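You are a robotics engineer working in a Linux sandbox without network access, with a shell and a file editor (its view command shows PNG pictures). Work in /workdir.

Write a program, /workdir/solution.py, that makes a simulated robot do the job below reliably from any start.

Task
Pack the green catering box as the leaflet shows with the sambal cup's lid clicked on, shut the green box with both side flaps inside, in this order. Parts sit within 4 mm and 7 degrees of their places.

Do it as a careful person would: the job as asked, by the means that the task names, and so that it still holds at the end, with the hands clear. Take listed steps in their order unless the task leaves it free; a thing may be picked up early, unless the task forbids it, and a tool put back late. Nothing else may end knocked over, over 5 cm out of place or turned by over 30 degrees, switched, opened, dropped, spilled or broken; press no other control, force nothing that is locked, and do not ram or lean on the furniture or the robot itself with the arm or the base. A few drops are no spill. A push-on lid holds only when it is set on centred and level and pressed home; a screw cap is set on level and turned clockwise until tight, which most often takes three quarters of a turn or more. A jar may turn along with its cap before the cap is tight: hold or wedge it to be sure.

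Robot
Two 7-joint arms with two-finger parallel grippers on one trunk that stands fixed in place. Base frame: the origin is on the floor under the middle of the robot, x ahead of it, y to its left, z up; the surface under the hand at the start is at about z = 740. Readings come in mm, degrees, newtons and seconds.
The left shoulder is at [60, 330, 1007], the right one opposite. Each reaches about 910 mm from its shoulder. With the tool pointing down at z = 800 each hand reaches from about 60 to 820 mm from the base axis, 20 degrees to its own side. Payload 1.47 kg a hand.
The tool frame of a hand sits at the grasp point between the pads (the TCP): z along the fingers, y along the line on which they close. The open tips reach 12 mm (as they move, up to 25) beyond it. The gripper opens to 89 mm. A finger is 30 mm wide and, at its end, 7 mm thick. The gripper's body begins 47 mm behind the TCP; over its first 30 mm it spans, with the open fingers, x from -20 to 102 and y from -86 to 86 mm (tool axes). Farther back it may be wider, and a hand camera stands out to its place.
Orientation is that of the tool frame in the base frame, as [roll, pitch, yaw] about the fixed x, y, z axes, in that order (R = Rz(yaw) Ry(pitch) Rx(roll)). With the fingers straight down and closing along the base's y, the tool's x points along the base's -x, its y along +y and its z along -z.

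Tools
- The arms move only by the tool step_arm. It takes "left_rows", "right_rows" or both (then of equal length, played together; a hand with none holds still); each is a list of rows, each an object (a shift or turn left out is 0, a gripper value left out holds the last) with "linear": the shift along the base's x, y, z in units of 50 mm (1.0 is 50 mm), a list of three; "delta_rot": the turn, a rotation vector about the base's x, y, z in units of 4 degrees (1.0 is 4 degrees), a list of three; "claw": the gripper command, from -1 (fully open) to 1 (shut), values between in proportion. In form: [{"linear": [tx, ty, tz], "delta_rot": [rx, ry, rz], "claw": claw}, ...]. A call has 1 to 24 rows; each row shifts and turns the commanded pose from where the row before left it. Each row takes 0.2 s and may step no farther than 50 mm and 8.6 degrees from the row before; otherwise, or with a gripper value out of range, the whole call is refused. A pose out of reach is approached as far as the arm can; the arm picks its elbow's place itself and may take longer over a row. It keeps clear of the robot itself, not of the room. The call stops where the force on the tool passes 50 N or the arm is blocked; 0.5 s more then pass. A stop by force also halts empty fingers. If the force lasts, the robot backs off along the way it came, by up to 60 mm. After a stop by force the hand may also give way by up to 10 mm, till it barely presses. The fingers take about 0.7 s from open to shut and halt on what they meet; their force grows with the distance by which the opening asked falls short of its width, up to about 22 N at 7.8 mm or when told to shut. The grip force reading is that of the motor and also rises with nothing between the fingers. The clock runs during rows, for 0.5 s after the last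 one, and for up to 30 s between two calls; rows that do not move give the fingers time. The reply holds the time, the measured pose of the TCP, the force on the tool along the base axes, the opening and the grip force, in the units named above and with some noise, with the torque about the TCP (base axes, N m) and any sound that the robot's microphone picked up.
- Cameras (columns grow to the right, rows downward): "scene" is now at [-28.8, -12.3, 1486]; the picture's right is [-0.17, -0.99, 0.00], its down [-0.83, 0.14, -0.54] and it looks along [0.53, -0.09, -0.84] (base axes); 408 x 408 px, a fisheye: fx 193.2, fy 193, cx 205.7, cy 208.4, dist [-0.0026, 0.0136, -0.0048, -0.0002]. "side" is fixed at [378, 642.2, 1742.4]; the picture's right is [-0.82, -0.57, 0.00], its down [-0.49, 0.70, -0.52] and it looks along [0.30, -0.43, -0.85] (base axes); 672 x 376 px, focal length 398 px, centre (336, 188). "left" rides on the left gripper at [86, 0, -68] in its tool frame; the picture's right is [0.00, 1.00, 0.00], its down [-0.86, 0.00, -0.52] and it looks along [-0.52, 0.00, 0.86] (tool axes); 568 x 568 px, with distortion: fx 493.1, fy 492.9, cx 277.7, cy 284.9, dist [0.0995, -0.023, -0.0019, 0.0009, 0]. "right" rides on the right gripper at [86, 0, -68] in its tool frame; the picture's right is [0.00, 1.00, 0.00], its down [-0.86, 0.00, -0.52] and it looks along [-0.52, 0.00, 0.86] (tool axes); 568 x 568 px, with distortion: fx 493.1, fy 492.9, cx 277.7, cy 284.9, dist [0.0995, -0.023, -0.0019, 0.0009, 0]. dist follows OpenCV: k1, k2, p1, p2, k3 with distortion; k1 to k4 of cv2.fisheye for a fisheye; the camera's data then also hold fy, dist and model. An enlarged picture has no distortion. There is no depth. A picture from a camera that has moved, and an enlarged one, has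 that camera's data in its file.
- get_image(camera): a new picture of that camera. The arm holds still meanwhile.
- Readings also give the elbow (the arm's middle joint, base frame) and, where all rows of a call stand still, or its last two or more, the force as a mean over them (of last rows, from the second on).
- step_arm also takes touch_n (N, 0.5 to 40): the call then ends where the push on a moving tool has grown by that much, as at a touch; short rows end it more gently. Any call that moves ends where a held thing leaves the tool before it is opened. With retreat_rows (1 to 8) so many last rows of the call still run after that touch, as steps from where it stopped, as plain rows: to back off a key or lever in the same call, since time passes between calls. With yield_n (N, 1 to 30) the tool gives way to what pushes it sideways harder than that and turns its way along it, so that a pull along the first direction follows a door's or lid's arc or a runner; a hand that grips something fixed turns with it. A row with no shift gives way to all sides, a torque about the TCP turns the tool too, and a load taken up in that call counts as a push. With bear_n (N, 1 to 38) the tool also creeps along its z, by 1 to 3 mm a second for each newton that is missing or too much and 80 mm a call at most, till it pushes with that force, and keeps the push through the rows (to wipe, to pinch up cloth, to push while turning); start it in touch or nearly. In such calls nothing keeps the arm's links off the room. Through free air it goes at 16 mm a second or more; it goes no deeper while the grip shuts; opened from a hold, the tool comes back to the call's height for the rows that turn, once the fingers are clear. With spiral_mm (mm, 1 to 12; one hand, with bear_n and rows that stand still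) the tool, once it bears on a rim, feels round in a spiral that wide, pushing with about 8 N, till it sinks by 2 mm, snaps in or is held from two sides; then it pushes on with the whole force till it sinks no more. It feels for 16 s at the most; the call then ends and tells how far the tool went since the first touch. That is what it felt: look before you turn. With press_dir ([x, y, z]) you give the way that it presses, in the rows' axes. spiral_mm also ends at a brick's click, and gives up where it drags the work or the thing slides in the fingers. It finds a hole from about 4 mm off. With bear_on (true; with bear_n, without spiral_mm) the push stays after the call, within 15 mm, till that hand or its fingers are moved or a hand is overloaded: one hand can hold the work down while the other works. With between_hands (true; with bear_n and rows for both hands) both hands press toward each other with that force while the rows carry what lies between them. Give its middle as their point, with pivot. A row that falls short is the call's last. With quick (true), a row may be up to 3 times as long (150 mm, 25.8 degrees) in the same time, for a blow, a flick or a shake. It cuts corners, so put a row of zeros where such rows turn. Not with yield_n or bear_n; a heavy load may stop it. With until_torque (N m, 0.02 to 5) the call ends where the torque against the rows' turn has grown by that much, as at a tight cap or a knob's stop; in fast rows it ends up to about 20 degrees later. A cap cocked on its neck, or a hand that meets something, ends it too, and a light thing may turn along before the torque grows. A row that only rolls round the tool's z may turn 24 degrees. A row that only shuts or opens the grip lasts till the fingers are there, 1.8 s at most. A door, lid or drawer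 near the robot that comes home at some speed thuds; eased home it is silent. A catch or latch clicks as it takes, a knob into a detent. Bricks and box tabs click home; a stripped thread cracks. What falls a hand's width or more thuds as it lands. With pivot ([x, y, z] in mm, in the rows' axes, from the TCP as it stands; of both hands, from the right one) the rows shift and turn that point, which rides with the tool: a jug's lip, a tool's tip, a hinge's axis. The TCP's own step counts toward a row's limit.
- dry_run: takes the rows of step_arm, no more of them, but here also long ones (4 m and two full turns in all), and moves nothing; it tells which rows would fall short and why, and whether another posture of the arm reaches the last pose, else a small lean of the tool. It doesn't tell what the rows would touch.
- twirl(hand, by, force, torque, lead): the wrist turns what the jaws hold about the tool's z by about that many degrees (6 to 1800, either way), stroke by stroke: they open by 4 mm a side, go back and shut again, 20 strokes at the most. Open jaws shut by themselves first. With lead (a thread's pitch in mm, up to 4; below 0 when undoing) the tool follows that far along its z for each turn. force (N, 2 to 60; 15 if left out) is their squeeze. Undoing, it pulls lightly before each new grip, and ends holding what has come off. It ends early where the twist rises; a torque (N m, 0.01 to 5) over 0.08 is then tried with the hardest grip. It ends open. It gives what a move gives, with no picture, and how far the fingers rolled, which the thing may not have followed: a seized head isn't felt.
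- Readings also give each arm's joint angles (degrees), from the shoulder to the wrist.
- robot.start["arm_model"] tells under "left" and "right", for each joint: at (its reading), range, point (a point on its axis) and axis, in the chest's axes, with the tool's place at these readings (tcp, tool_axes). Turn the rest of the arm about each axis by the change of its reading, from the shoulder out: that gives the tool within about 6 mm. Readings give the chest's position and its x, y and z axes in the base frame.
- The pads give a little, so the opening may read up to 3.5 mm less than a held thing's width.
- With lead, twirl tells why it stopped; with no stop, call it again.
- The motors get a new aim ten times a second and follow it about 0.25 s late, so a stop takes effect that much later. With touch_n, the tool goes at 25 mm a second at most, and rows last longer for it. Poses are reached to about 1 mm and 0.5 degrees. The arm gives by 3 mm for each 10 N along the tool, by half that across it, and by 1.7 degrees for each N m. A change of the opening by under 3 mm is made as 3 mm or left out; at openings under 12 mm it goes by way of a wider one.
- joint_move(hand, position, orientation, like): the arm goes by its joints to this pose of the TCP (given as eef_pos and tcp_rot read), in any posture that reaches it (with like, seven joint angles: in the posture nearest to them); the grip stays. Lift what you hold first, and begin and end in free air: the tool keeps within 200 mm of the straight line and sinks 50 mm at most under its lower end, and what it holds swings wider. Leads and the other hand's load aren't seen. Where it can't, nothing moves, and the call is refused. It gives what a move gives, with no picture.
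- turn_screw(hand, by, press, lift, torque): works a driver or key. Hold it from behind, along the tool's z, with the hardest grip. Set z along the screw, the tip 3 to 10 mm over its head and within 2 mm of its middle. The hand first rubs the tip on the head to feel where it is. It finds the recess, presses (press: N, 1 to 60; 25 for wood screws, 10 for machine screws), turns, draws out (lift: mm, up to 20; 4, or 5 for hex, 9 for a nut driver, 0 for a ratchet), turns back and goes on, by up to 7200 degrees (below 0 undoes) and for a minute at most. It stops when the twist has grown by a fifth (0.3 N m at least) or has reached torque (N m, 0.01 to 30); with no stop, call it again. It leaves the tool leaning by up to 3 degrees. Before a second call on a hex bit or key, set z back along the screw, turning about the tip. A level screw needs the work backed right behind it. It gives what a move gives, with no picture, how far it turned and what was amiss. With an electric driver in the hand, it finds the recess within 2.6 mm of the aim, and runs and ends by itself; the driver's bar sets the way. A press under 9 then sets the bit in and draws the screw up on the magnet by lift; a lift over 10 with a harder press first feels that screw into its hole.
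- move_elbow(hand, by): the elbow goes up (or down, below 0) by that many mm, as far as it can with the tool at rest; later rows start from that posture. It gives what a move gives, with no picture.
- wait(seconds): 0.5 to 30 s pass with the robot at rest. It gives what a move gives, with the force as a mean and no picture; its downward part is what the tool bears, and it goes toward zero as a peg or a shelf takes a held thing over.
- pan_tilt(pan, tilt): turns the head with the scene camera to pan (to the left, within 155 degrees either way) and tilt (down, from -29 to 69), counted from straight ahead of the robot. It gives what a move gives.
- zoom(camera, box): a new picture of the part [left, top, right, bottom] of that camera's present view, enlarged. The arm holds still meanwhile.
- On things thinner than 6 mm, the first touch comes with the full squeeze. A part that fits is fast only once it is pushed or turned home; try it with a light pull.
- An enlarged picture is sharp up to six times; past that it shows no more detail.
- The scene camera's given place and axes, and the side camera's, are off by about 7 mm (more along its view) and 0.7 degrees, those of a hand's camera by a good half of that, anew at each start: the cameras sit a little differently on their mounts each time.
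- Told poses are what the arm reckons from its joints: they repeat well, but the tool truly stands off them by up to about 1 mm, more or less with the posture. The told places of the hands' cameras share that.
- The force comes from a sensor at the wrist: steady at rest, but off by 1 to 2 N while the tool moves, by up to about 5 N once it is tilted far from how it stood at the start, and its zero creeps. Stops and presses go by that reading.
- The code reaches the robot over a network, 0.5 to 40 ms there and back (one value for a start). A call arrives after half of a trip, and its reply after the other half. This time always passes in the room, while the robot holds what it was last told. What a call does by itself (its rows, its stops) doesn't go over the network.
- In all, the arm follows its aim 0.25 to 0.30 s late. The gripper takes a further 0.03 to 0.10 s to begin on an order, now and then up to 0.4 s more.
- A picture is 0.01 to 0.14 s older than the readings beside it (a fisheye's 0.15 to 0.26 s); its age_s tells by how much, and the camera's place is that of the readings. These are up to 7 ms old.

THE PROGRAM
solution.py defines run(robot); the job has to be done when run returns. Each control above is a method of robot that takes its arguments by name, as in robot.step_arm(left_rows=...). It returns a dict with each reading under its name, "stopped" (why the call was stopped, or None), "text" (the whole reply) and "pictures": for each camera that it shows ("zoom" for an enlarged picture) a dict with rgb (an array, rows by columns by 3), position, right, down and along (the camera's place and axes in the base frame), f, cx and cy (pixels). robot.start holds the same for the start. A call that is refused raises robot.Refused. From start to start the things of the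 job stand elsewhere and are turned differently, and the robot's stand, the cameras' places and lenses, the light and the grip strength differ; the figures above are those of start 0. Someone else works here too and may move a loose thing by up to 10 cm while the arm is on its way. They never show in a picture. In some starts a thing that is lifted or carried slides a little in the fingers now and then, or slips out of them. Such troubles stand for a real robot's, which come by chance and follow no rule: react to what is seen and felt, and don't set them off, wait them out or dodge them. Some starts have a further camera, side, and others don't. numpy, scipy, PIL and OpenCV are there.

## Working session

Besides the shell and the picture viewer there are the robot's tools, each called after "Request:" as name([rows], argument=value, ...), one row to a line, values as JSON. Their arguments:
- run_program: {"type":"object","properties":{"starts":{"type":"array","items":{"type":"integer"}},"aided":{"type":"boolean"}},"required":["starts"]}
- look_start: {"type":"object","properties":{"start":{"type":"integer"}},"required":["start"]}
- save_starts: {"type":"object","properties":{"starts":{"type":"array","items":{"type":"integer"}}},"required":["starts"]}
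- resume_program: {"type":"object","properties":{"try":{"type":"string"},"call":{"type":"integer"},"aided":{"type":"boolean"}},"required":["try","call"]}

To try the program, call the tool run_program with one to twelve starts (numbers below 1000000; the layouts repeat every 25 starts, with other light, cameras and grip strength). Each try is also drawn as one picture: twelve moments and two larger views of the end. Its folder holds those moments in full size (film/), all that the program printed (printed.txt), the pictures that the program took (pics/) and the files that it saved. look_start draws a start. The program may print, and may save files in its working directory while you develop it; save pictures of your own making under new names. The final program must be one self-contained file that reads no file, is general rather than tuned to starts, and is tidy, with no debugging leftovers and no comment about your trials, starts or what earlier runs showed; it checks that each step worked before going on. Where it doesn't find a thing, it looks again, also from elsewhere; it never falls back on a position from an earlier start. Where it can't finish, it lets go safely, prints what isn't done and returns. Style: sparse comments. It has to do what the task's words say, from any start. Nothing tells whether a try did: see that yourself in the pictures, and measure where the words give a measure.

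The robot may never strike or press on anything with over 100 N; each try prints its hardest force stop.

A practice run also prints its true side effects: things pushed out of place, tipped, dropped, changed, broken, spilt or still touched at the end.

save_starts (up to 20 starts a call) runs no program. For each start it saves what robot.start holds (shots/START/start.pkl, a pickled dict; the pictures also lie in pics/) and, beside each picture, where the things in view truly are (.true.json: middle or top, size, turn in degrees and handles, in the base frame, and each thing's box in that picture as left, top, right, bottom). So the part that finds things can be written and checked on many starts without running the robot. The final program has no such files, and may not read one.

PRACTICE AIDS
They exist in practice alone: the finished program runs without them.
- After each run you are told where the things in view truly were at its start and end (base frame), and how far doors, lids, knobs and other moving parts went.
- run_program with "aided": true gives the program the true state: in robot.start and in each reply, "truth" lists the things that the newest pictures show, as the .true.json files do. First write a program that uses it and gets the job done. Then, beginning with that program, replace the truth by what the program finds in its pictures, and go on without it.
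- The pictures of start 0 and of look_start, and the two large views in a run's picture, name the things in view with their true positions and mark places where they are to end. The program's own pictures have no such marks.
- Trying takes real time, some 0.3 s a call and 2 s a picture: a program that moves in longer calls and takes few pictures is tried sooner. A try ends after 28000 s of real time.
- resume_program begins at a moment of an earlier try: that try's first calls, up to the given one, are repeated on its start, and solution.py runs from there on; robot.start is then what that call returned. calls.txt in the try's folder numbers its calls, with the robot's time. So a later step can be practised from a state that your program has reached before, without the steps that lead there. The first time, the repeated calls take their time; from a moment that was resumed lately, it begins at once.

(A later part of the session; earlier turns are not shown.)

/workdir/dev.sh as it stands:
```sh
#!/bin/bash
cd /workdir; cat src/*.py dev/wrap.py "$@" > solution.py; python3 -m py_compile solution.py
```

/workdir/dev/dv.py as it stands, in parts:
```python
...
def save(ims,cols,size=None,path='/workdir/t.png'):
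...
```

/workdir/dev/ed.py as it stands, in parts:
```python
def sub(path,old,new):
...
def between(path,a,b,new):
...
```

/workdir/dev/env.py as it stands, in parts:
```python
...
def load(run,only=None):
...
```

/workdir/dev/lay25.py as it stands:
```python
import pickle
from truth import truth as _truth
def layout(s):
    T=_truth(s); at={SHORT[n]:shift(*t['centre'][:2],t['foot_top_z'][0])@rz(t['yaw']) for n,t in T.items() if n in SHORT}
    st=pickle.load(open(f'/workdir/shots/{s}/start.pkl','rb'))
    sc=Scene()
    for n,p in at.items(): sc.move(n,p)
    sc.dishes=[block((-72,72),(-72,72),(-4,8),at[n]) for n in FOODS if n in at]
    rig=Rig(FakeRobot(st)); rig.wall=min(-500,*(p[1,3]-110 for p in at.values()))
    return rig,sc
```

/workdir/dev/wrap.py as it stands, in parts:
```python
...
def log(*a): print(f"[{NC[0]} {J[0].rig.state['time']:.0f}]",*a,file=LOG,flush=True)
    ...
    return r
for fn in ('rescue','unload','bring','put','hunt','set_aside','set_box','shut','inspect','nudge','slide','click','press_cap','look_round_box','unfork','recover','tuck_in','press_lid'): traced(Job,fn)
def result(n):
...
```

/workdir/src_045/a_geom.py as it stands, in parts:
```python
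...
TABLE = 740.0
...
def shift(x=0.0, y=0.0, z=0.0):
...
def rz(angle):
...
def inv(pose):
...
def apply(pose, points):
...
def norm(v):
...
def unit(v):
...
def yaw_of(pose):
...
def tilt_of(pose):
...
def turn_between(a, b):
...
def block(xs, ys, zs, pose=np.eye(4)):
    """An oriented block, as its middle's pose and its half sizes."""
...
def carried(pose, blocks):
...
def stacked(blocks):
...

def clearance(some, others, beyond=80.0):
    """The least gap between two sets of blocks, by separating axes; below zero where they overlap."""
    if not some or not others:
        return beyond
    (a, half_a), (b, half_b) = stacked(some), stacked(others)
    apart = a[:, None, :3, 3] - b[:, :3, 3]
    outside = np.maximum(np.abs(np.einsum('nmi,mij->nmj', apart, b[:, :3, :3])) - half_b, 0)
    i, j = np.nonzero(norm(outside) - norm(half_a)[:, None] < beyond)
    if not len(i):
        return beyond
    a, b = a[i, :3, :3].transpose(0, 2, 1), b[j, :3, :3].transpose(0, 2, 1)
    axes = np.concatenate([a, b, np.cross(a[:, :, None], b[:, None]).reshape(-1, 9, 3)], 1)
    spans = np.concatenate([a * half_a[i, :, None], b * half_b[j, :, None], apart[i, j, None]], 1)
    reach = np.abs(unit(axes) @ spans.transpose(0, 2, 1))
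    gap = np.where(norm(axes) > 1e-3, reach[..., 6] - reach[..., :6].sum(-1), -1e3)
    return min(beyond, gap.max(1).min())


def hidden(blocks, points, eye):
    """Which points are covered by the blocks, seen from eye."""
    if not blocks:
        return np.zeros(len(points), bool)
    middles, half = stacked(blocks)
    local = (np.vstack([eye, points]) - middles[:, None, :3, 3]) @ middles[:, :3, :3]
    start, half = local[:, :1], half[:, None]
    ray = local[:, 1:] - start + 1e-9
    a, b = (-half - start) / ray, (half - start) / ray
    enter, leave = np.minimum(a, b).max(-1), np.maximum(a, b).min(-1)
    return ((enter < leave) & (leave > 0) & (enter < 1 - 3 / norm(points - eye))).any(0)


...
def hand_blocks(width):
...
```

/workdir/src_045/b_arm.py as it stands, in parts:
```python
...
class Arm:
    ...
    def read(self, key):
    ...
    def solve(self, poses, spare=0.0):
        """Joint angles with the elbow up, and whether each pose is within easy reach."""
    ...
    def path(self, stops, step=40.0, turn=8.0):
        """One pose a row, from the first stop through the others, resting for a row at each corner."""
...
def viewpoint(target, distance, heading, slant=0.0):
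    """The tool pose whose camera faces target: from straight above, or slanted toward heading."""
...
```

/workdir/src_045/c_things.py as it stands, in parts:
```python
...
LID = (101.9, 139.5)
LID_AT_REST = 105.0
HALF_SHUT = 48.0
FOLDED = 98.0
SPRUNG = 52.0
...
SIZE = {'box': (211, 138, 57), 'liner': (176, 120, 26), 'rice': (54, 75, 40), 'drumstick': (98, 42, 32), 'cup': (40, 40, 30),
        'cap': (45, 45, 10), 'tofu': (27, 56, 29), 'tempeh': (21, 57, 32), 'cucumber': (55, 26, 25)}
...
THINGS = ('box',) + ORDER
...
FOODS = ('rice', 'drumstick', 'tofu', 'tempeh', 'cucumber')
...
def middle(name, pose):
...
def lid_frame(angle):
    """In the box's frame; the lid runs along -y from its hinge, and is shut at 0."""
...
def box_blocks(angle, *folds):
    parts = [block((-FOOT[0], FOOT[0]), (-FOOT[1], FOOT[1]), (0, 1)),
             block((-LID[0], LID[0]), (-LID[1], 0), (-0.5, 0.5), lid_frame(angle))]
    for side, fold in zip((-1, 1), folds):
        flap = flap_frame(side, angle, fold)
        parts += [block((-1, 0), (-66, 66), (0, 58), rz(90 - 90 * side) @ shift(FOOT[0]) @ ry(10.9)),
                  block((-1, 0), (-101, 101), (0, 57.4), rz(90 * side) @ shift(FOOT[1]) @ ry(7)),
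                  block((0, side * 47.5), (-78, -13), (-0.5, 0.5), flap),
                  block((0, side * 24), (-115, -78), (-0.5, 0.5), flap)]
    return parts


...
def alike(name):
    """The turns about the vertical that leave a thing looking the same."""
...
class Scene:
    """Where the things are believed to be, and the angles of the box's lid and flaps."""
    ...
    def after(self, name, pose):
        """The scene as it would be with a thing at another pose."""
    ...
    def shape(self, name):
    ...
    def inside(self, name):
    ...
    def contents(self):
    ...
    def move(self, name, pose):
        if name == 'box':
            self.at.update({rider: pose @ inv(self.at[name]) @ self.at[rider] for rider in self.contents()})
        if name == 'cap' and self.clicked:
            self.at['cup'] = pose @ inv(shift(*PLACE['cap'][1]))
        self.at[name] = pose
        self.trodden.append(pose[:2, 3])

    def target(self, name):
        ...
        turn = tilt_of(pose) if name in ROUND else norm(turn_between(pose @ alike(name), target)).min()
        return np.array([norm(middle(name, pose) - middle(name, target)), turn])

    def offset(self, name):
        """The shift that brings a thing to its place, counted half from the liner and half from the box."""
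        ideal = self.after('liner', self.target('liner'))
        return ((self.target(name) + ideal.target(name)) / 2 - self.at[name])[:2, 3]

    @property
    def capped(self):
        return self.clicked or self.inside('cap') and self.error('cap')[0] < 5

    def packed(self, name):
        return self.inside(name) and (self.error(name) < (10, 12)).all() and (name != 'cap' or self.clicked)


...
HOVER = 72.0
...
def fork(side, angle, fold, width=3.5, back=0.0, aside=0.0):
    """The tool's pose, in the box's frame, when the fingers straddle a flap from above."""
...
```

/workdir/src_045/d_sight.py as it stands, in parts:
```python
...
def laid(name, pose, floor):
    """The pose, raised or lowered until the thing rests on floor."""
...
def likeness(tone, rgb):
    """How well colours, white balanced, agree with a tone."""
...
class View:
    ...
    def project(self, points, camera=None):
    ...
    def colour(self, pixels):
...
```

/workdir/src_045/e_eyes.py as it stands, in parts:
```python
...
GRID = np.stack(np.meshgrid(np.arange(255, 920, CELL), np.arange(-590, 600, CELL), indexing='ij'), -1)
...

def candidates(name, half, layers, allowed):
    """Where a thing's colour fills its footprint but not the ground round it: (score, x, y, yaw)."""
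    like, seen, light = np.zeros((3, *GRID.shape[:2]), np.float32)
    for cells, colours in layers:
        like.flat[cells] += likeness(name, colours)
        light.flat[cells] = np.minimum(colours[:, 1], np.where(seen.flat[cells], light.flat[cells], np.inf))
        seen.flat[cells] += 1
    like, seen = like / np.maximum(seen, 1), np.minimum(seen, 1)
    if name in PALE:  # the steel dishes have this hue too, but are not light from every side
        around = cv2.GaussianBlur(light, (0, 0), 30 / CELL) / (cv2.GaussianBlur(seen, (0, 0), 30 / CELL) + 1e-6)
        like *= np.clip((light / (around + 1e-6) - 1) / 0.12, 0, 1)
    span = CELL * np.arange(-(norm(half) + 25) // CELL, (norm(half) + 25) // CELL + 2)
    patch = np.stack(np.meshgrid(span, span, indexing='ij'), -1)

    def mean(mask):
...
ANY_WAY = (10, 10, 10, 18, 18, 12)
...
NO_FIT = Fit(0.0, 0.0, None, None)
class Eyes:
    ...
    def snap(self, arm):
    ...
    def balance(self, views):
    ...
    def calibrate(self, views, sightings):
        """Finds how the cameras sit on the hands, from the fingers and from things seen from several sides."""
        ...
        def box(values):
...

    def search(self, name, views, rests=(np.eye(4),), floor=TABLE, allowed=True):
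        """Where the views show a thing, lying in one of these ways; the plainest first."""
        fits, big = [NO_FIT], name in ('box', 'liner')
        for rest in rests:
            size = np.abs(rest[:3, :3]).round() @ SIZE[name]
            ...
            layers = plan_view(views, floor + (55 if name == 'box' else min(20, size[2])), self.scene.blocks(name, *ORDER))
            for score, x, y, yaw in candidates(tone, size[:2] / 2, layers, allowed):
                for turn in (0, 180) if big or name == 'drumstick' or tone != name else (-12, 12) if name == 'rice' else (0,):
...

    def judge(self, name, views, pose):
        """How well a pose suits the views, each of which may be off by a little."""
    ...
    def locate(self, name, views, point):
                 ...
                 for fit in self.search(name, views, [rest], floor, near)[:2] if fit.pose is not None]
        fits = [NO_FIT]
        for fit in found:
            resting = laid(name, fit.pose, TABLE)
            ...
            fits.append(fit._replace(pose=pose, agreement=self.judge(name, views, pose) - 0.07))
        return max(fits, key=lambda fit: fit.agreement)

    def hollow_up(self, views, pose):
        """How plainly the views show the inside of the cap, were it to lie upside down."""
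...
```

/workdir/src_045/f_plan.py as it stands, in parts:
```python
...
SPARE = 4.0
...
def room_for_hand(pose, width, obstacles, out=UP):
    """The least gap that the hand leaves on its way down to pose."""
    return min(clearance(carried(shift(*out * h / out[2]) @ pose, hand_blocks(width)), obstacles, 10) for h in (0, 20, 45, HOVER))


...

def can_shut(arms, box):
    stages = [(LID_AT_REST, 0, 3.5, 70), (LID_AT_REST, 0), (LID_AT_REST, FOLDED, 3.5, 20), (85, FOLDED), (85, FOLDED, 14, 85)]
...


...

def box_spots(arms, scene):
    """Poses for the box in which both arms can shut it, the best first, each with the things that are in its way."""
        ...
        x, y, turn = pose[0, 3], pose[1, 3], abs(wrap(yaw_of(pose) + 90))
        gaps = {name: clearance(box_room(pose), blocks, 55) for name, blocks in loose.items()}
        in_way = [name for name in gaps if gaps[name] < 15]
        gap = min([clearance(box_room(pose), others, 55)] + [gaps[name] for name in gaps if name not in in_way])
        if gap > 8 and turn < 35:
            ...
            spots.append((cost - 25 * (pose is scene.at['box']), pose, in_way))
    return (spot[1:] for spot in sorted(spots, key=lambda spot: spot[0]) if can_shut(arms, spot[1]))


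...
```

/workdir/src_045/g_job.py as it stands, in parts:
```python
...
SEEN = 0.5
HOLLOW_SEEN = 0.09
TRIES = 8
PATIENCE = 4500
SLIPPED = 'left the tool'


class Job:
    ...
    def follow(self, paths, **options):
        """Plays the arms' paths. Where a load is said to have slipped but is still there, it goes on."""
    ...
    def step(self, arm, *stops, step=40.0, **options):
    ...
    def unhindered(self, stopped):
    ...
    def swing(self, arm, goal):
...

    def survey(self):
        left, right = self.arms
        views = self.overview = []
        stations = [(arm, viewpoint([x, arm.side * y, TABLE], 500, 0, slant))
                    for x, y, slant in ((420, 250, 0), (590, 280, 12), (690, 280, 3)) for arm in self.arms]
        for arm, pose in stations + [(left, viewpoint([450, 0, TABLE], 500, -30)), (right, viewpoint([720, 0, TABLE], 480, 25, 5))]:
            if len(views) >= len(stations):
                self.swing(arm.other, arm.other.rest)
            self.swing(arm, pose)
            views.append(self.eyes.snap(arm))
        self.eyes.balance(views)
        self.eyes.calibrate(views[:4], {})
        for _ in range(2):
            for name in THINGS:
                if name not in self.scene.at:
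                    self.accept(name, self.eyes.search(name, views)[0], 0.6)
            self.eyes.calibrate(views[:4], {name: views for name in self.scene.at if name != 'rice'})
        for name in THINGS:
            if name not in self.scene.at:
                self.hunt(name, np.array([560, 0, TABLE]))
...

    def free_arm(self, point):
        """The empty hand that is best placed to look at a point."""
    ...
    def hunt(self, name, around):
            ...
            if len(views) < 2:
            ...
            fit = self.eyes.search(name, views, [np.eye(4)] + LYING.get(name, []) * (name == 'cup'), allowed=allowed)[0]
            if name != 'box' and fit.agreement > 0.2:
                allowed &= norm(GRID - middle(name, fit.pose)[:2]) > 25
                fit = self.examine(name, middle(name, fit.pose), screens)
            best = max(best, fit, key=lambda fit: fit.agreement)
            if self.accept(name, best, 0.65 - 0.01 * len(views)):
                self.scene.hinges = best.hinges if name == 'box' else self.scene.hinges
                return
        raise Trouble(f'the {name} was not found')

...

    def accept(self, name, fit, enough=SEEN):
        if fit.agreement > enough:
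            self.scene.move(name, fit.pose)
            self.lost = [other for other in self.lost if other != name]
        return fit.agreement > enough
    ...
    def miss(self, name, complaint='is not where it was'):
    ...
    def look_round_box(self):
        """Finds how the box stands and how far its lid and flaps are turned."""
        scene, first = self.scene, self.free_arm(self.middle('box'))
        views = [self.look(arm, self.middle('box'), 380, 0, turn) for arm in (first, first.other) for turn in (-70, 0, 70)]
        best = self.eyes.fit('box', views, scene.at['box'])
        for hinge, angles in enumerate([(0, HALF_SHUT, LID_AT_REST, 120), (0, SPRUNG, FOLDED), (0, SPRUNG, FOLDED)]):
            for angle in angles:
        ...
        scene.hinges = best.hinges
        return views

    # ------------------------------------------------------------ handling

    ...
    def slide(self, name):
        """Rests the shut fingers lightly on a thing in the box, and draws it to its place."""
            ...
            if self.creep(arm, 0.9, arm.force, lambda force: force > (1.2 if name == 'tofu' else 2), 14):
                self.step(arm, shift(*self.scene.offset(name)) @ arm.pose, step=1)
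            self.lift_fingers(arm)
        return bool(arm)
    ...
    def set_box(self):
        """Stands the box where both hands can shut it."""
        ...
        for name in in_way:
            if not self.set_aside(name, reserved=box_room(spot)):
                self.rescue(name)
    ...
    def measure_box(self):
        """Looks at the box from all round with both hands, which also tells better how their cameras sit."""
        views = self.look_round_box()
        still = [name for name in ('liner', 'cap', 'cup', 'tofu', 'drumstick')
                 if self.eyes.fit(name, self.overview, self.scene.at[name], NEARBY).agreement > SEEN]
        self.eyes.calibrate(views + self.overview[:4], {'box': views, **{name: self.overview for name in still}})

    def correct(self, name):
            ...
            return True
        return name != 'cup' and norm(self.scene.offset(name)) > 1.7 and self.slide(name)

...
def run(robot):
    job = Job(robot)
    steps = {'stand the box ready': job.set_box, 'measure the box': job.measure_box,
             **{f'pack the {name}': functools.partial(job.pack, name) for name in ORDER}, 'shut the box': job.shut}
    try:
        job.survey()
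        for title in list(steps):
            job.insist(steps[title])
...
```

```bash
cd /workdir/dev; cat > e1.py <<'E'
from ed import *
between('src/a_geom.py','def clearance(','def hidden(','''def clearance(some, others, beyond=80.0, sweep=np.zeros(3)):
    """The least gap between two sets of blocks while the first moves by sweep; below zero where they overlap."""
    if not some or not others:
        return beyond
    (a, half_a), (b, half_b) = stacked(some), stacked(others)
    offset = a[:, None, :3, 3] + sweep / 2 - b[:, :3, 3]
    outside = np.maximum(np.abs(np.einsum('nmi,mij->nmj', offset, b[:, :3, :3])) - half_b, 0)
    i, j = np.nonzero(norm(outside) - norm(half_a)[:, None] - norm(sweep) / 2 < beyond)
    if not len(i):
        return beyond
    a, b = a[i, :3, :3].transpose(0, 2, 1), b[j, :3, :3].transpose(0, 2, 1)
    axes = [a, b, np.cross(a[:, :, None], b[:, None]).reshape(-1, 9, 3)]
    axes = np.concatenate(axes + [np.cross(np.hstack([a, b]), sweep)] if sweep.any() else axes, 1)
    spans = np.concatenate([a * half_a[i, :, None], b * half_b[j, :, None], offset[i, j, None]], 1)
    reach = np.abs(unit(axes) @ spans.transpose(0, 2, 1))
    gap = reach[..., 6] - reach[..., :6].sum(-1) - np.abs(unit(axes) @ sweep) / 2
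    return min(beyond, np.where(norm(axes) > 1e-3, gap, -1e3).max(1).min())


''')
sub('src/f_plan.py',"    return min(clearance(carried(shift(*out * h / out[2]) @ pose, hand_blocks(width)), obstacles, 10) for h in (0, 20, 45, HOVER))",
 "    return clearance(carried(pose, hand_blocks(width)), obstacles, 10, out * HOVER / out[2])")
sub('src/c_things.py',"block((-LID[0], LID[0]), (-LID[1], 0), (-0.5, 0.5), lid_frame(angle))]","block((-LID[0], LID[0]), (-LID[1] - 3, 0), (-0.5, 4), lid_frame(angle))]")
sub('src/c_things.py',"(-78, -13), (-0.5, 0.5), flap)","(-78, -13), (-0.5, 3), flap)")
sub('src/c_things.py',"(-115, -78), (-0.5, 0.5), flap)","(-115, -78), (-0.5, 3), flap)")
between('src/c_things.py','    def offset(self, name):','    @property\n    def capped','''    def remedy(self, name):
        """The shift and the turn that bring a thing to its place, counted half from the liner and half from the box."""
        pose, ideal = self.at[name], self.after('liner', self.target('liner'))
        turns = turn_between(pose @ alike(name), self.target(name))[:, 2]
        return ((self.target(name) + ideal.target(name)) / 2 - pose)[:2, 3], min(turns, key=abs) * (name in FOODS)

    def floors(self, name, point):
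        """The heights of what may lie under a thing at that point."""
        probe = [block((0, 1), (0, 1), (0, 1), shift(*point[:2], TABLE))]
        if name != 'liner' and self.after(name, shift(*point)).inside(name):
            return [TABLE + (4 if self.inside('liner') else 1)]
        return [TABLE] + [TABLE + 4] * int(clearance(probe, self.dishes) < 5 or name in FOODS and not self.dishes)

''')
# the lid's real angle in the choice of the box's place
between('src/f_plan.py','def can_shut(','def box_spots(','''def can_shut(arms, box, lid):
    stages = [(lid, 0, 3.5, 70), (lid, 0), (lid, FOLDED, 3.5, 20), (85, FOLDED), (85, FOLDED, 14, 85)]
    return all(arm.solve([box @ fork(-arm.side, *stage) for stage in stages], SPARE)[1].all()
               and arm.solve(box @ fork(-arm.side, HALF_SHUT, FOLDED, 14, 80))[0][0, 3] < 167 for arm in arms)


def box_room(pose, lid):
    back = apply(lid_frame(lid), (0, -LID[1], 0))[1] + 5
    return [block((-108, 108), (-72, 72), (0, 57), pose), block((-150, 150), (72, back), (0, 195), pose)]


''')
sub('src/f_plan.py',"        gaps = {name: clearance(box_room(pose), blocks, 55)","        room = box_room(pose, scene.hinges[0])\n        gaps = {name: clearance(room, blocks, 55)")
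sub('src/f_plan.py',"[clearance(box_room(pose), others, 55)]","[clearance(room, others, 55)]")
sub('src/f_plan.py',"if can_shut(arms, spot[1]))","if can_shut(arms, spot[1], scene.hinges[0]))")
sub('src/g_job.py',"reserved=box_room(spot))","reserved=box_room(spot, self.scene.hinges[0]))")
sub('src/g_job.py','''        views = self.look_round_box()
        still =''','''        lid, views = self.scene.hinges[0], self.look_round_box()
        if self.scene.hinges[0] > lid + 6:
            self.set_box()
            views = self.look_round_box()
        still =''')
# survey
between('src/g_job.py','    def survey(self):','        for name in THINGS:\n            if name not in self.scene.at:\n                self.hunt','''    def survey(self):
        """Looks over the table, the far side first: that draws the elbows in, away from the wall."""
        left, right = self.arms
        views = self.overview = []
        stations = [(arm, viewpoint([x, arm.side * y, TABLE], 500, 0, slant))
                    for x, y, slant in ((690, 280, 3), (590, 280, 12), (420, 250, 0)) for arm in self.arms]
        for arm, pose in stations + [(left, viewpoint([450, 0, TABLE], 500, -30)), (right, viewpoint([720, 0, TABLE], 480, 25, 5))]:
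            if len(views) >= len(stations):
                self.swing(arm.other, arm.other.rest)
            self.swing(arm, pose)
            views.append(self.eyes.snap(arm))
        self.eyes.balance(views)
        self.eyes.calibrate(views[NEAR_VIEWS], {})
        for _ in range(2):
            for name in THINGS:
                if name not in self.scene.at:
                    self.accept(name, self.eyes.search(name, views)[0], 0.6)
            self.eyes.calibrate(views[NEAR_VIEWS], {name: views for name in self.scene.at if name != 'rice'})
''')
sub('src/g_job.py',"self.overview[:4]","self.overview[NEAR_VIEWS]")
sub('src/g_job.py',"SLIPPED = 'left the tool'\n","SLIPPED = 'left the tool'\nNEAR_VIEWS = slice(2, 6)\n")
sub('src/g_job.py',"HOLLOW_SEEN = 0.09","HOLLOW_SEEN = 0.14")
sub('src/g_job.py',"""    steps = {'stand the box ready'""","""    steps = {'find the things': job.survey, 'stand the box ready'""")
sub('src/g_job.py',"        job.survey()\n","")
# sliding also turns
sub('src/g_job.py',"                self.step(arm, shift(*self.scene.offset(name)) @ arm.pose, step=1)\n",
"""                (offset, turn), centre = self.scene.remedy(name), shift(*self.middle(name))
                self.unhindered(self.follow({arm: [shift(*k * offset) @ centre @ rz(k * turn) @ inv(centre) @ arm.pose
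                                                   for k in np.linspace(0, 1, 6)[1:]]}))
""")
sub('src/g_job.py',"        return name != 'cup' and norm(self.scene.offset(name)) > 1.7 and self.slide(name)",
"""        offset, turn = self.scene.remedy(name)
        return name != 'cup' and (norm(offset) > 1.7 or abs(turn) > 3.5) and self.slide(name)""")
# finding the box
sub('src/e_eyes.py','''def candidates(name, half, layers, allowed):
    """Where a thing's colour fills its footprint but not the ground round it: (score, x, y, yaw)."""
    like, seen, light = np.zeros((3, *GRID.shape[:2]), np.float32)
    for cells, colours in layers:
        like.flat[cells] += likeness(name, colours)
''','''def candidates(name, half, layers, allowed, contents=()):
    """Where a thing's colours fill its footprint but not the ground round it: (score, x, y, yaw)."""
    like, seen, light = np.zeros((3, *GRID.shape[:2]), np.float32)
    for cells, colours in layers:
        like.flat[cells] += np.max([likeness(tone, colours) for tone in (name, *contents)], 0)
''')
sub('src/e_eyes.py',"candidates(tone, size[:2] / 2, layers, allowed):","candidates(tone, size[:2] / 2, layers, allowed, self.scene.contents() * (name == 'box')):")
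sub('src/e_eyes.py','''    def search(self, name,''','''    def fit_box(self, views, guess):
        """As fit, but the lid and the flaps may have turned a long way."""
        best = self.fit('box', views, guess)
        for hinge, angles in enumerate([(LID_AT_REST, 120, 135, HALF_SHUT, 0), (0, SPRUNG, FOLDED), (0, SPRUNG, FOLDED)]):
            folded = max(self.scene.hinges[1:]) > 20
            for angle in angles if folded else angles[:3] * (hinge == 0):
                if abs(angle - best.hinges[hinge]) > 5 and (best.agreement < 0.85 or hinge):
                    hinges = np.where(np.arange(3) == hinge, angle, best.hinges)
                    best = max(best, self.fit('box', views, guess, hinges=hinges), key=lambda fit: fit.agreement)
        return best

    def search(self, name,''')
between('src/e_eyes.py','        fits = [NO_FIT]\n        for fit in found:','        return max(fits, key=lambda fit: fit.agreement)\n\n    def hollow_up','''        fits, floors = [NO_FIT], self.scene.floors(name, point)
        for fit in found:
            for resting in (laid(name, fit.pose, floor) for floor in floors):
                if fit.pose[2, 3] < resting[2, 3] + 9:
                    pose = self.fit(name, views, resting).pose
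                    fits.append(fit._replace(pose=pose, agreement=self.judge(name, views, pose) + 0.02 * (tilt_of(pose) < 1)))
            spread = np.array(ANY_WAY) * (1, 1, 1, name != 'cucumber' or 1e-3, 1, 1)
            pose = self.fit(name, views, fit.pose, spread, (16, 10, 5, 3, 3), rz(yaw_of(fit.pose))).pose
            aloft = pose[2, 3] - laid(name, pose, max(floors))[2, 3]
            if aloft > 4 or aloft > -8 and norm(turn_between(fit.pose, pose)[:2]) > 10:
                fits.append(fit._replace(pose=pose, agreement=self.judge(name, views, pose) - 0.07))
''')
sub('src/g_job.py',"""            if name != 'box' and fit.agreement > 0.2:
""","""            if name == 'box':
                guesses = [pose for pose in (fit.pose, self.scene.at.get(name)) if pose is not None]
                fit = max([fit] + [self.eyes.fit_box(views, pose) for pose in guesses], key=lambda fit: fit.agreement * min(fit.shown, 0.6))
            elif fit.agreement > 0.2:
""")
between('src/g_job.py',"        best = self.eyes.fit('box', views, scene.at['box'])\n","        return views\n\n    # ------------------------------------------------------------ handling","""        if not self.accept('box', self.eyes.fit_box(views, self.scene.at['box']), hinges=True):
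            raise self.miss('box')
""")
sub('src/g_job.py',"        scene, first = self.scene, self.free_arm(self.middle('box'))","        first = self.free_arm(self.middle('box'))")
sub('src/g_job.py',"""            if self.accept(name, best, 0.65 - 0.01 * len(views)):
                self.scene.hinges = best.hinges if name == 'box' else self.scene.hinges
""","""            if self.accept(name, best, 0.65 - 0.01 * len(views), hinges=name == 'box'):
""")
sub('src/g_job.py',"""    def accept(self, name, fit, enough=SEEN):
        if fit.agreement > enough:
            self.scene.move(name, fit.pose)
""","""    def accept(self, name, fit, enough=SEEN, hinges=False):
        if fit.agreement > enough:
            self.scene.move(name, fit.pose)
            self.scene.hinges = fit.hinges if hinges else self.scene.hinges
""")
E
python3 e1.py; cat p3.py; grep -n "offset(" ../src/*.py; cat h2.py
```

```text
exec(open('/workdir/dev/env.py').read()); exec(open('/workdir/dev/lay25.py').read())
def desc(G): return f"{round(bearing(G[:3,1])+90)%360}/{np.degrees(np.arcsin(G[2,0])):.0f}"
for s in [int(a) for a in sys.argv[1:]] or range(25):
    rig,sc=layout(s); rig.wall=min(-500,*(p[1,3]-110 for p in sc.at.values())); t=time.time(); best=None; n=0
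    if len(sc.at)<9: print(s,'missing',set(ORDER)-set(sc.at)); continue
    for pose,inway in itertools.islice(box_spots(rig.arms,sc),5):
        n+=1
        w=[None] if pose is sc.at['box'] else transfers(rig.arms,sc,'box',pose)
        if not w: continue
        h=hard_things(rig.arms,sc,pose)
        if best is None or h<best[0]: best=(h,pose,w[0]); IW=inway
        if h==0: break
    t1=time.time()-t
    if best is None: print(s,'NO SPOT',n); continue
    h,pose,w=best; out=[f"box {pose[:2,3].round()} {yaw_of(pose):.0f} n{n} h{h} {IW or ''}"]
    for name in ('box',)+ORDER:
        goal=pose if name=='box' else sc.target(name)
        if name=='box' and w is None: continue
        t=time.time(); w=best_transfer(rig.arms,sc,name,goal) or best_transfer(rig.arms,sc,name,goal,3); txt='NONE'
        if w:
            held=w.turn@w.grasp; body=hand_blocks(GRIP[name].width)+carried(inv(held),sc.shape(name))
            r=route(w.arm,hover(sc.at[name],held),hover(goal,w.grasp),body,sc.obstacles(name)+carried(w.arm.other.rest,hand_blocks(OPEN)),sc.at['box'])
            txt=f"{w.arm.name[0]}{desc(w.grasp)}"+(f"c{w.cost:.0f}" if w.cost>70 else '')+(f" h{max(p[2,3] for p in r)-r[-1][2,3]:.0f}" if max(p[2,3] for p in r)-r[-1][2,3]>8 else '')+(f" {time.time()-t:.0f}s" if time.time()-t>4 else '')
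        out.append(f"{name[:3]}:{txt}"); sc.move(name,goal)
    print(s,' '.join(out),flush=True)
exec(open('/workdir/dev/env.py').read())
# h2.py run name i,j,k ... : replay locate on recorded views
def stage(run,idx):
    rig,V=load(run,idx); vs=[V[i] for i in idx]; s=vs[-1].s; sc=Scene(); sc.at=dict(s['at']); sc.hinges=s.get('hinges',sc.hinges)
    sc.dishes=[block((-72,72),(-72,72),(-4,8),p) for n,p in []]
    for v in vs: v.arm.mount=v.s['mount']
    return rig,vs,sc,Eyes(rig,sc),s['truth']
if __name__=='__main__':
    run,name=sys.argv[1:3]
    for a in sys.argv[3:]:
        rig,vs,sc,eyes,T=stage(run,[int(i) for i in a.split(',')]); sc.fallen.add(name); t=time.time(); c=np.array(T[name]['centre'])
        import cProfile,pstats; pr=cProfile.Profile(); pr.enable()
        f=eyes.locate(name,vs,c+(5,-5,0)); pr.disable()
        print(a,f'{f.agreement:.2f} {time.time()-t:.1f}s',f.pose is not None and f"tilt {tilt_of(f.pose):.0f} true {T[name]['tilt']} err {middle(name,f.pose)-c}")
        if os.environ.get('PROF'): pstats.Stats(pr).sort_stats('cumtime').print_stats(16)
```

```bash
cd /workdir/dev; export OMP_NUM_THREADS=1 OPENBLAS_NUM_THREADS=1; sed -i 's/\.round()}/.round().astype(int)}/' p3.py; (timeout 560 python3 p3.py $(seq 0 12) > /tmp/p3a.txt 2>&1 &  timeout 560 python3 p3.py $(seq 13 24) > /tmp/p3b.txt 2>&1; wait); cat /tmp/p3a.txt /tmp/p3b.txt | sed -E 's/  +/ /g' | cut -c1-190
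```

```text
0 box [402 0] -90 n1 h0 box:l0/0 lin:l0/0 dru:l0/-19 5s ric:l270/0 cup:r180/0 cap:l330/26 tof:r90/0 tem:r90/0 cuc:r180/12
1 box [466 35] -90 n1 h0 box:l270/0 lin:l180/0 dru:l0/0 ric:l270/0 cup:l0/12 cap:r180/0 tof:r90/0 tem:r90/0 cuc:r180/12
2 box [370 0] -90 n5 h1 box:l0/0 lin:l0/0 dru:l0/0 ric:l270/0 cup:r180/-12 cap:l0/0 h38 14s tof:r90/0 tem:r90/0 cuc:r180/12
3 box [466 0] -75 n1 h0 box:r180/0 lin:l0/0 dru:l0/-19c70 5s ric:l270/0 cup:r180/0 cap:r150/0 tof:r90/0 tem:r90/0 cuc:r180/12
4 box [402 0] -90 n5 h1 box:l0/0 lin:NONE dru:l0/-11 ric:l270/0 cup:l0/0 5s cap:r150/0 tof:r270/12 tem:r90/0 cuc:r180/12
5 box [434 0] -90 n1 h0 ['liner'] box:r270/0 lin:NONE dru:l0/0 ric:l270/0 cup:r180/0 cap:r180/0 tof:r90/0 tem:r90/0 cuc:r180/12
6 box [466 0] -90 n1 h0 box:r180/0 lin:l0/0 dru:l0/0 ric:l270/0 cup:r180/0 cap:r180/0 tof:r90/0 tem:r90/0 cuc:r180/12
7 box [434 0] -90 n1 h0 box:l0/0 lin:l180/0 dru:l0/0 ric:l270/0 cup:r180/0 cap:r180/0 tof:r270/12 tem:r90/0 cuc:r180/20
8 box [434 -35] -90 n1 h0 box:r180/0 lin:l180/0 dru:l0/0 ric:l90/26 cup:r180/0 cap:r180/32 tof:r270/12 tem:r270/12 cuc:r180/12
9 box [434 -35] -90 n1 h0 box:l0/0 lin:l180/0 dru:l0/0 ric:l270/0 cup:r180/20 cap:r180/0 tof:r90/0 tem:r90/0 cuc:r180/12
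10 box [466 0] -75 n5 h0 ['liner'] box:l270/0 lin:l270/-12c75 dru:l0/-11 ric:l270/0 cup:r180/0 cap:r150/0 tof:r90/0 tem:r90/12 cuc:r180/12
11 box [498 -35] -90 n1 h0 box:l0/0 lin:l0/0 dru:l0/0 ric:l270/0 cup:r180/0 cap:r180/20 tof:r90/12 tem:r90/12 cuc:r180/12
12 box [466 0] -90 n1 h0 box:r180/0 lin:l0/0 dru:l0/0 ric:l270/0 cup:r180/0 cap:r150/0 tof:r90/12 tem:r90/12 cuc:r180/12
13 box [434 35] -75 n1 h0 ['liner'] box:l0/0 lin:l180/-20 dru:r180/24c124 8s ric:l270/0 cup:r180/0 cap:r180/26 tof:r90/0 tem:r90/0 cuc:r180/12
14 box [434 -35] -90 n5 h1 box:r180/0 lin:l0/0 dru:l0/0 ric:l270/0 cup:r180/0 cap:r150/0 tof:r270/26 tem:r90/12 cuc:NONE
15 box [466 -35] -90 n1 h0 box:r180/0 lin:l0/0 dru:l0/0 ric:l270/0 cup:r180/-12 cap:r180/0 tof:r270/26 tem:r90/32 cuc:r180/26
16 box [498 -35] -90 n1 h0 box:l0/0 lin:l0/0 dru:l0/0 ric:l270/0 cup:r180/0 cap:r150/-12 tof:r90/0 tem:r90/0 cuc:r180/12
17 box [434 -70] -105 n1 h0 box:r180/0 lin:l0/0 dru:l0/0c71 ric:l270/0 cup:r180/0 h69 14s cap:r180/0 h38 tof:r90/0 h23 7s tem:r270/12 cuc:r180/12
18 box [434 0] -90 n1 h0 box:r180/0 lin:r180/12 dru:l0/0 ric:l270/0 cup:r180/0 cap:r150/0 tof:r270/20 tem:r90/12 cuc:r180/26
19 box [498 0] -90 n1 h0 box:l0/0 lin:l0/0 dru:l0/0 ric:l270/0 cup:l0/0 cap:r180/0 tof:r90/20 tem:r90/12 cuc:r180/26
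20 box [434 -35] -105 n1 h0 box:l0/0 lin:l180/0 dru:l0/-11 ric:l270/0 cup:l0/12 cap:r150/0 h83 11s tof:r270/12 6s tem:r270/12 cuc:r180/12
21 box [466 35] -90 n1 h0 box:l0/0 lin:l180/0 dru:l0/-11 ric:l270/0 cup:r180/0 cap:r180/20 tof:r90/0 tem:r90/0 cuc:r180/12
22 box [498 0] -90 n4 h0 ['liner'] box:r0/0 lin:l270/-12 dru:l0/0 ric:l270/0 cup:r180/0 cap:r180/0 tof:r90/12 tem:r90/12 cuc:r180/12
23 box [402 0] -90 n5 h1 box:r180/0 lin:l0/0 dru:l0/-19 ric:l270/0 cup:r30/20 cap:r180/0 tof:r90/0 tem:r90/0 cuc:r180/-12
24 box [402 0] -90 n1 h0 box:l180/0 lin:l0/0 dru:l0/-11 h28 ric:l270/-12 cup:l0/0 cap:r180/12 tof:r90/0 tem:r90/0 cuc:r180/12
```

```bash
cd /workdir/dev; export OMP_NUM_THREADS=1 OPENBLAS_NUM_THREADS=1; cat > f1.py <<'E'
from env import *
import re,glob,gc
TOP={'drumstick':(-17,22,12,27),'tofu':(0,9,23,28),'tempeh':(0,7,24,32),'rice':(0,20,29,37),'cucumber':(0,21,8,24)}
def skin(name,view,pose,more=0):
    x,a,b,z=TOP[name]; g=np.stack(np.meshgrid(np.arange(-a-more,a+more+0.1,0.5)+x,np.arange(-b-more,b+more+0.1,0.5),[z],indexing='ij'),-1)[:,:,0]
    grey=np.log(view.colour(view.project(apply(pose,g)))[...,:2].mean(-1)+0.03).astype(np.float32)
    return cv2.GaussianBlur(grey,(0,0),1)-cv2.GaussianBlur(grey,(0,0),5)
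ims=[]
for d in sorted(glob.glob('/workdir/runs/04[024]_start*')+glob.glob('/workdir/runs/036_start*')):
    if not os.path.exists(d+'/shots.pkl') or os.path.getsize(d+'/shots.pkl')>4e8: continue
    txt=open(d+'/log.txt').read(); cases=[]
    for m in re.finditer(r'LOCATE (\w+) \[([\d, ]+)\] (\S+) tilt (\d+) true (\d+)',txt):
        n=m[1]
        if n in TOP and int(m[4])<12 and float(m[3])>.5:
            first=re.search(rf'take {n}\n.*fit {n} \[(\d+)\]',txt)
            cases.append((n,int(first[1]),[int(k) for k in m[2].split(',')],int(m[5])))
    if not cases: continue
    rig,V=load(d.split('/')[-1],{i for c in cases for i in [c[1]]+c[2]})
    for n,i,js,tilt in cases:
        def pose(vs):
            for v in vs: v.arm.mount=v.s['mount']
            t=vs[-1].s['truth'][n]; sc=Scene(); g=shift(*t['centre'][:2],744 if t['centre'][2]-SIZE[n][2]/2>742 else 740)@rz(t['yaw'])
            return Eyes(rig,sc).fit(n,vs[-1:],g).pose
        A=skin(n,V[i],pose([V[i]]))[6:-6,6:-6] if 0 else skin(n,V[i],pose([V[i]]),-1)
        B=skin(n,V[js[-1]],pose([V[j] for j in js]),2)
        sc=[cv2.matchTemplate(B,np.ascontiguousarray(a),cv2.TM_CCOEFF_NORMED).max() for a in (A,A[::-1,::-1],A[:,::-1],A[::-1])]
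        print(d[-11:],n,i,js[-1],'true',tilt,(100*np.array(sc)).round().astype(int),f'{A.std():.3f} {B.std():.3f}')
        ims+=[np.dstack([np.clip(128+1500*np.pad(k,((0,140-k.shape[0]),(0,140-k.shape[1]))),0,255).astype(np.uint8)]*3) for k in (A,B)]
    del V; gc.collect()
save(ims,10,150)
E
timeout 500 python3 f1.py
```

```text
042_start21 drumstick 57 54 true 0 [70 24 20 18] 0.040 0.052
042_start21 tempeh 129 167 true 179 [21 29 23 19] 0.076 0.078
042_start21 cucumber 193 190 true 77 [92 65 66 81] 0.056 0.071
042_start21 cucumber 193 203 true 74 [42 36 42 35] 0.056 0.073
042_start22 rice 49 60 true 0 [22 29 17 54] 0.009 0.014
042_start23 drumstick 35 45 true 0 [57 29 17 17] 0.040 0.048
044_start22 rice 45 56 true 0 [60 41 43 42] 0.009 0.015
044_start22 tofu 103 113 true 0 [62 26 32 22] 0.020 0.029
044_start22 tofu 103 127 true 0 [72 19 35 14] 0.020 0.053
044_start22 tofu 103 141 true 0 [69 27 24 25] 0.020 0.026
044_start22 tempeh 154 165 true 179 [21 24 33 29] 0.068 0.074
044_start22 cucumber 180 190 true 179 [29 19 18 25] 0.046 0.094
044_start23 drumstick 29 39 true 167 [21 22  8 16] 0.040 0.045
044_start24 drumstick 35 46 true 0 [66 23 18 19] 0.039 0.054
044_start24 drumstick 35 60 true 0 [67 23 19 18] 0.039 0.054
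044_start24 rice 73 84 true 180 [25 44 26 42] 0.009 0.017
044_start24 tempeh 205 229 true 0 [78 27 14 18] 0.070 0.095
044_start24 cucumber 242 253 true 0 [46 36 33 19] 0.044 0.088
/044_start3 rice 47 58 true 0 [34 40 22 55] 0.010 0.017
/044_start3 tofu 114 125 true 0 [73 32 26 30] 0.021 0.030
/044_start3 tempeh 140 151 true 179 [21 27 34 28] 0.080 0.080
/044_start3 cucumber 164 174 true 0 [64 18 35 32] 0.047 0.074
/044_start7 rice 41 52 true 177 [ 5 39 23 26] 0.010 0.013
/044_start7 tempeh 144 196 true 179 [25 18 32 27] 0.069 0.075
/044_start7 cucumber 209 220 true 98 [27 27 37  7] 0.042 0.071
/044_start9 rice 41 88 true 180 [45 14 47 22] 0.010 0.014
/044_start9 tofu 133 143 true 0 [81 14 29 22] 0.017 0.030
/044_start9 tofu 133 157 true 0 [80 11 30 15] 0.017 0.026
/044_start9 tempeh 170 194 true 0 [79 24 13 19] 0.067 0.091
```

```bash
cd /workdir
sed -i "s/^for fn in ('rescue',/for fn in ('survey','rescue',/" dev/wrap.py; ./dev.sh
```

```text
(no output)
```

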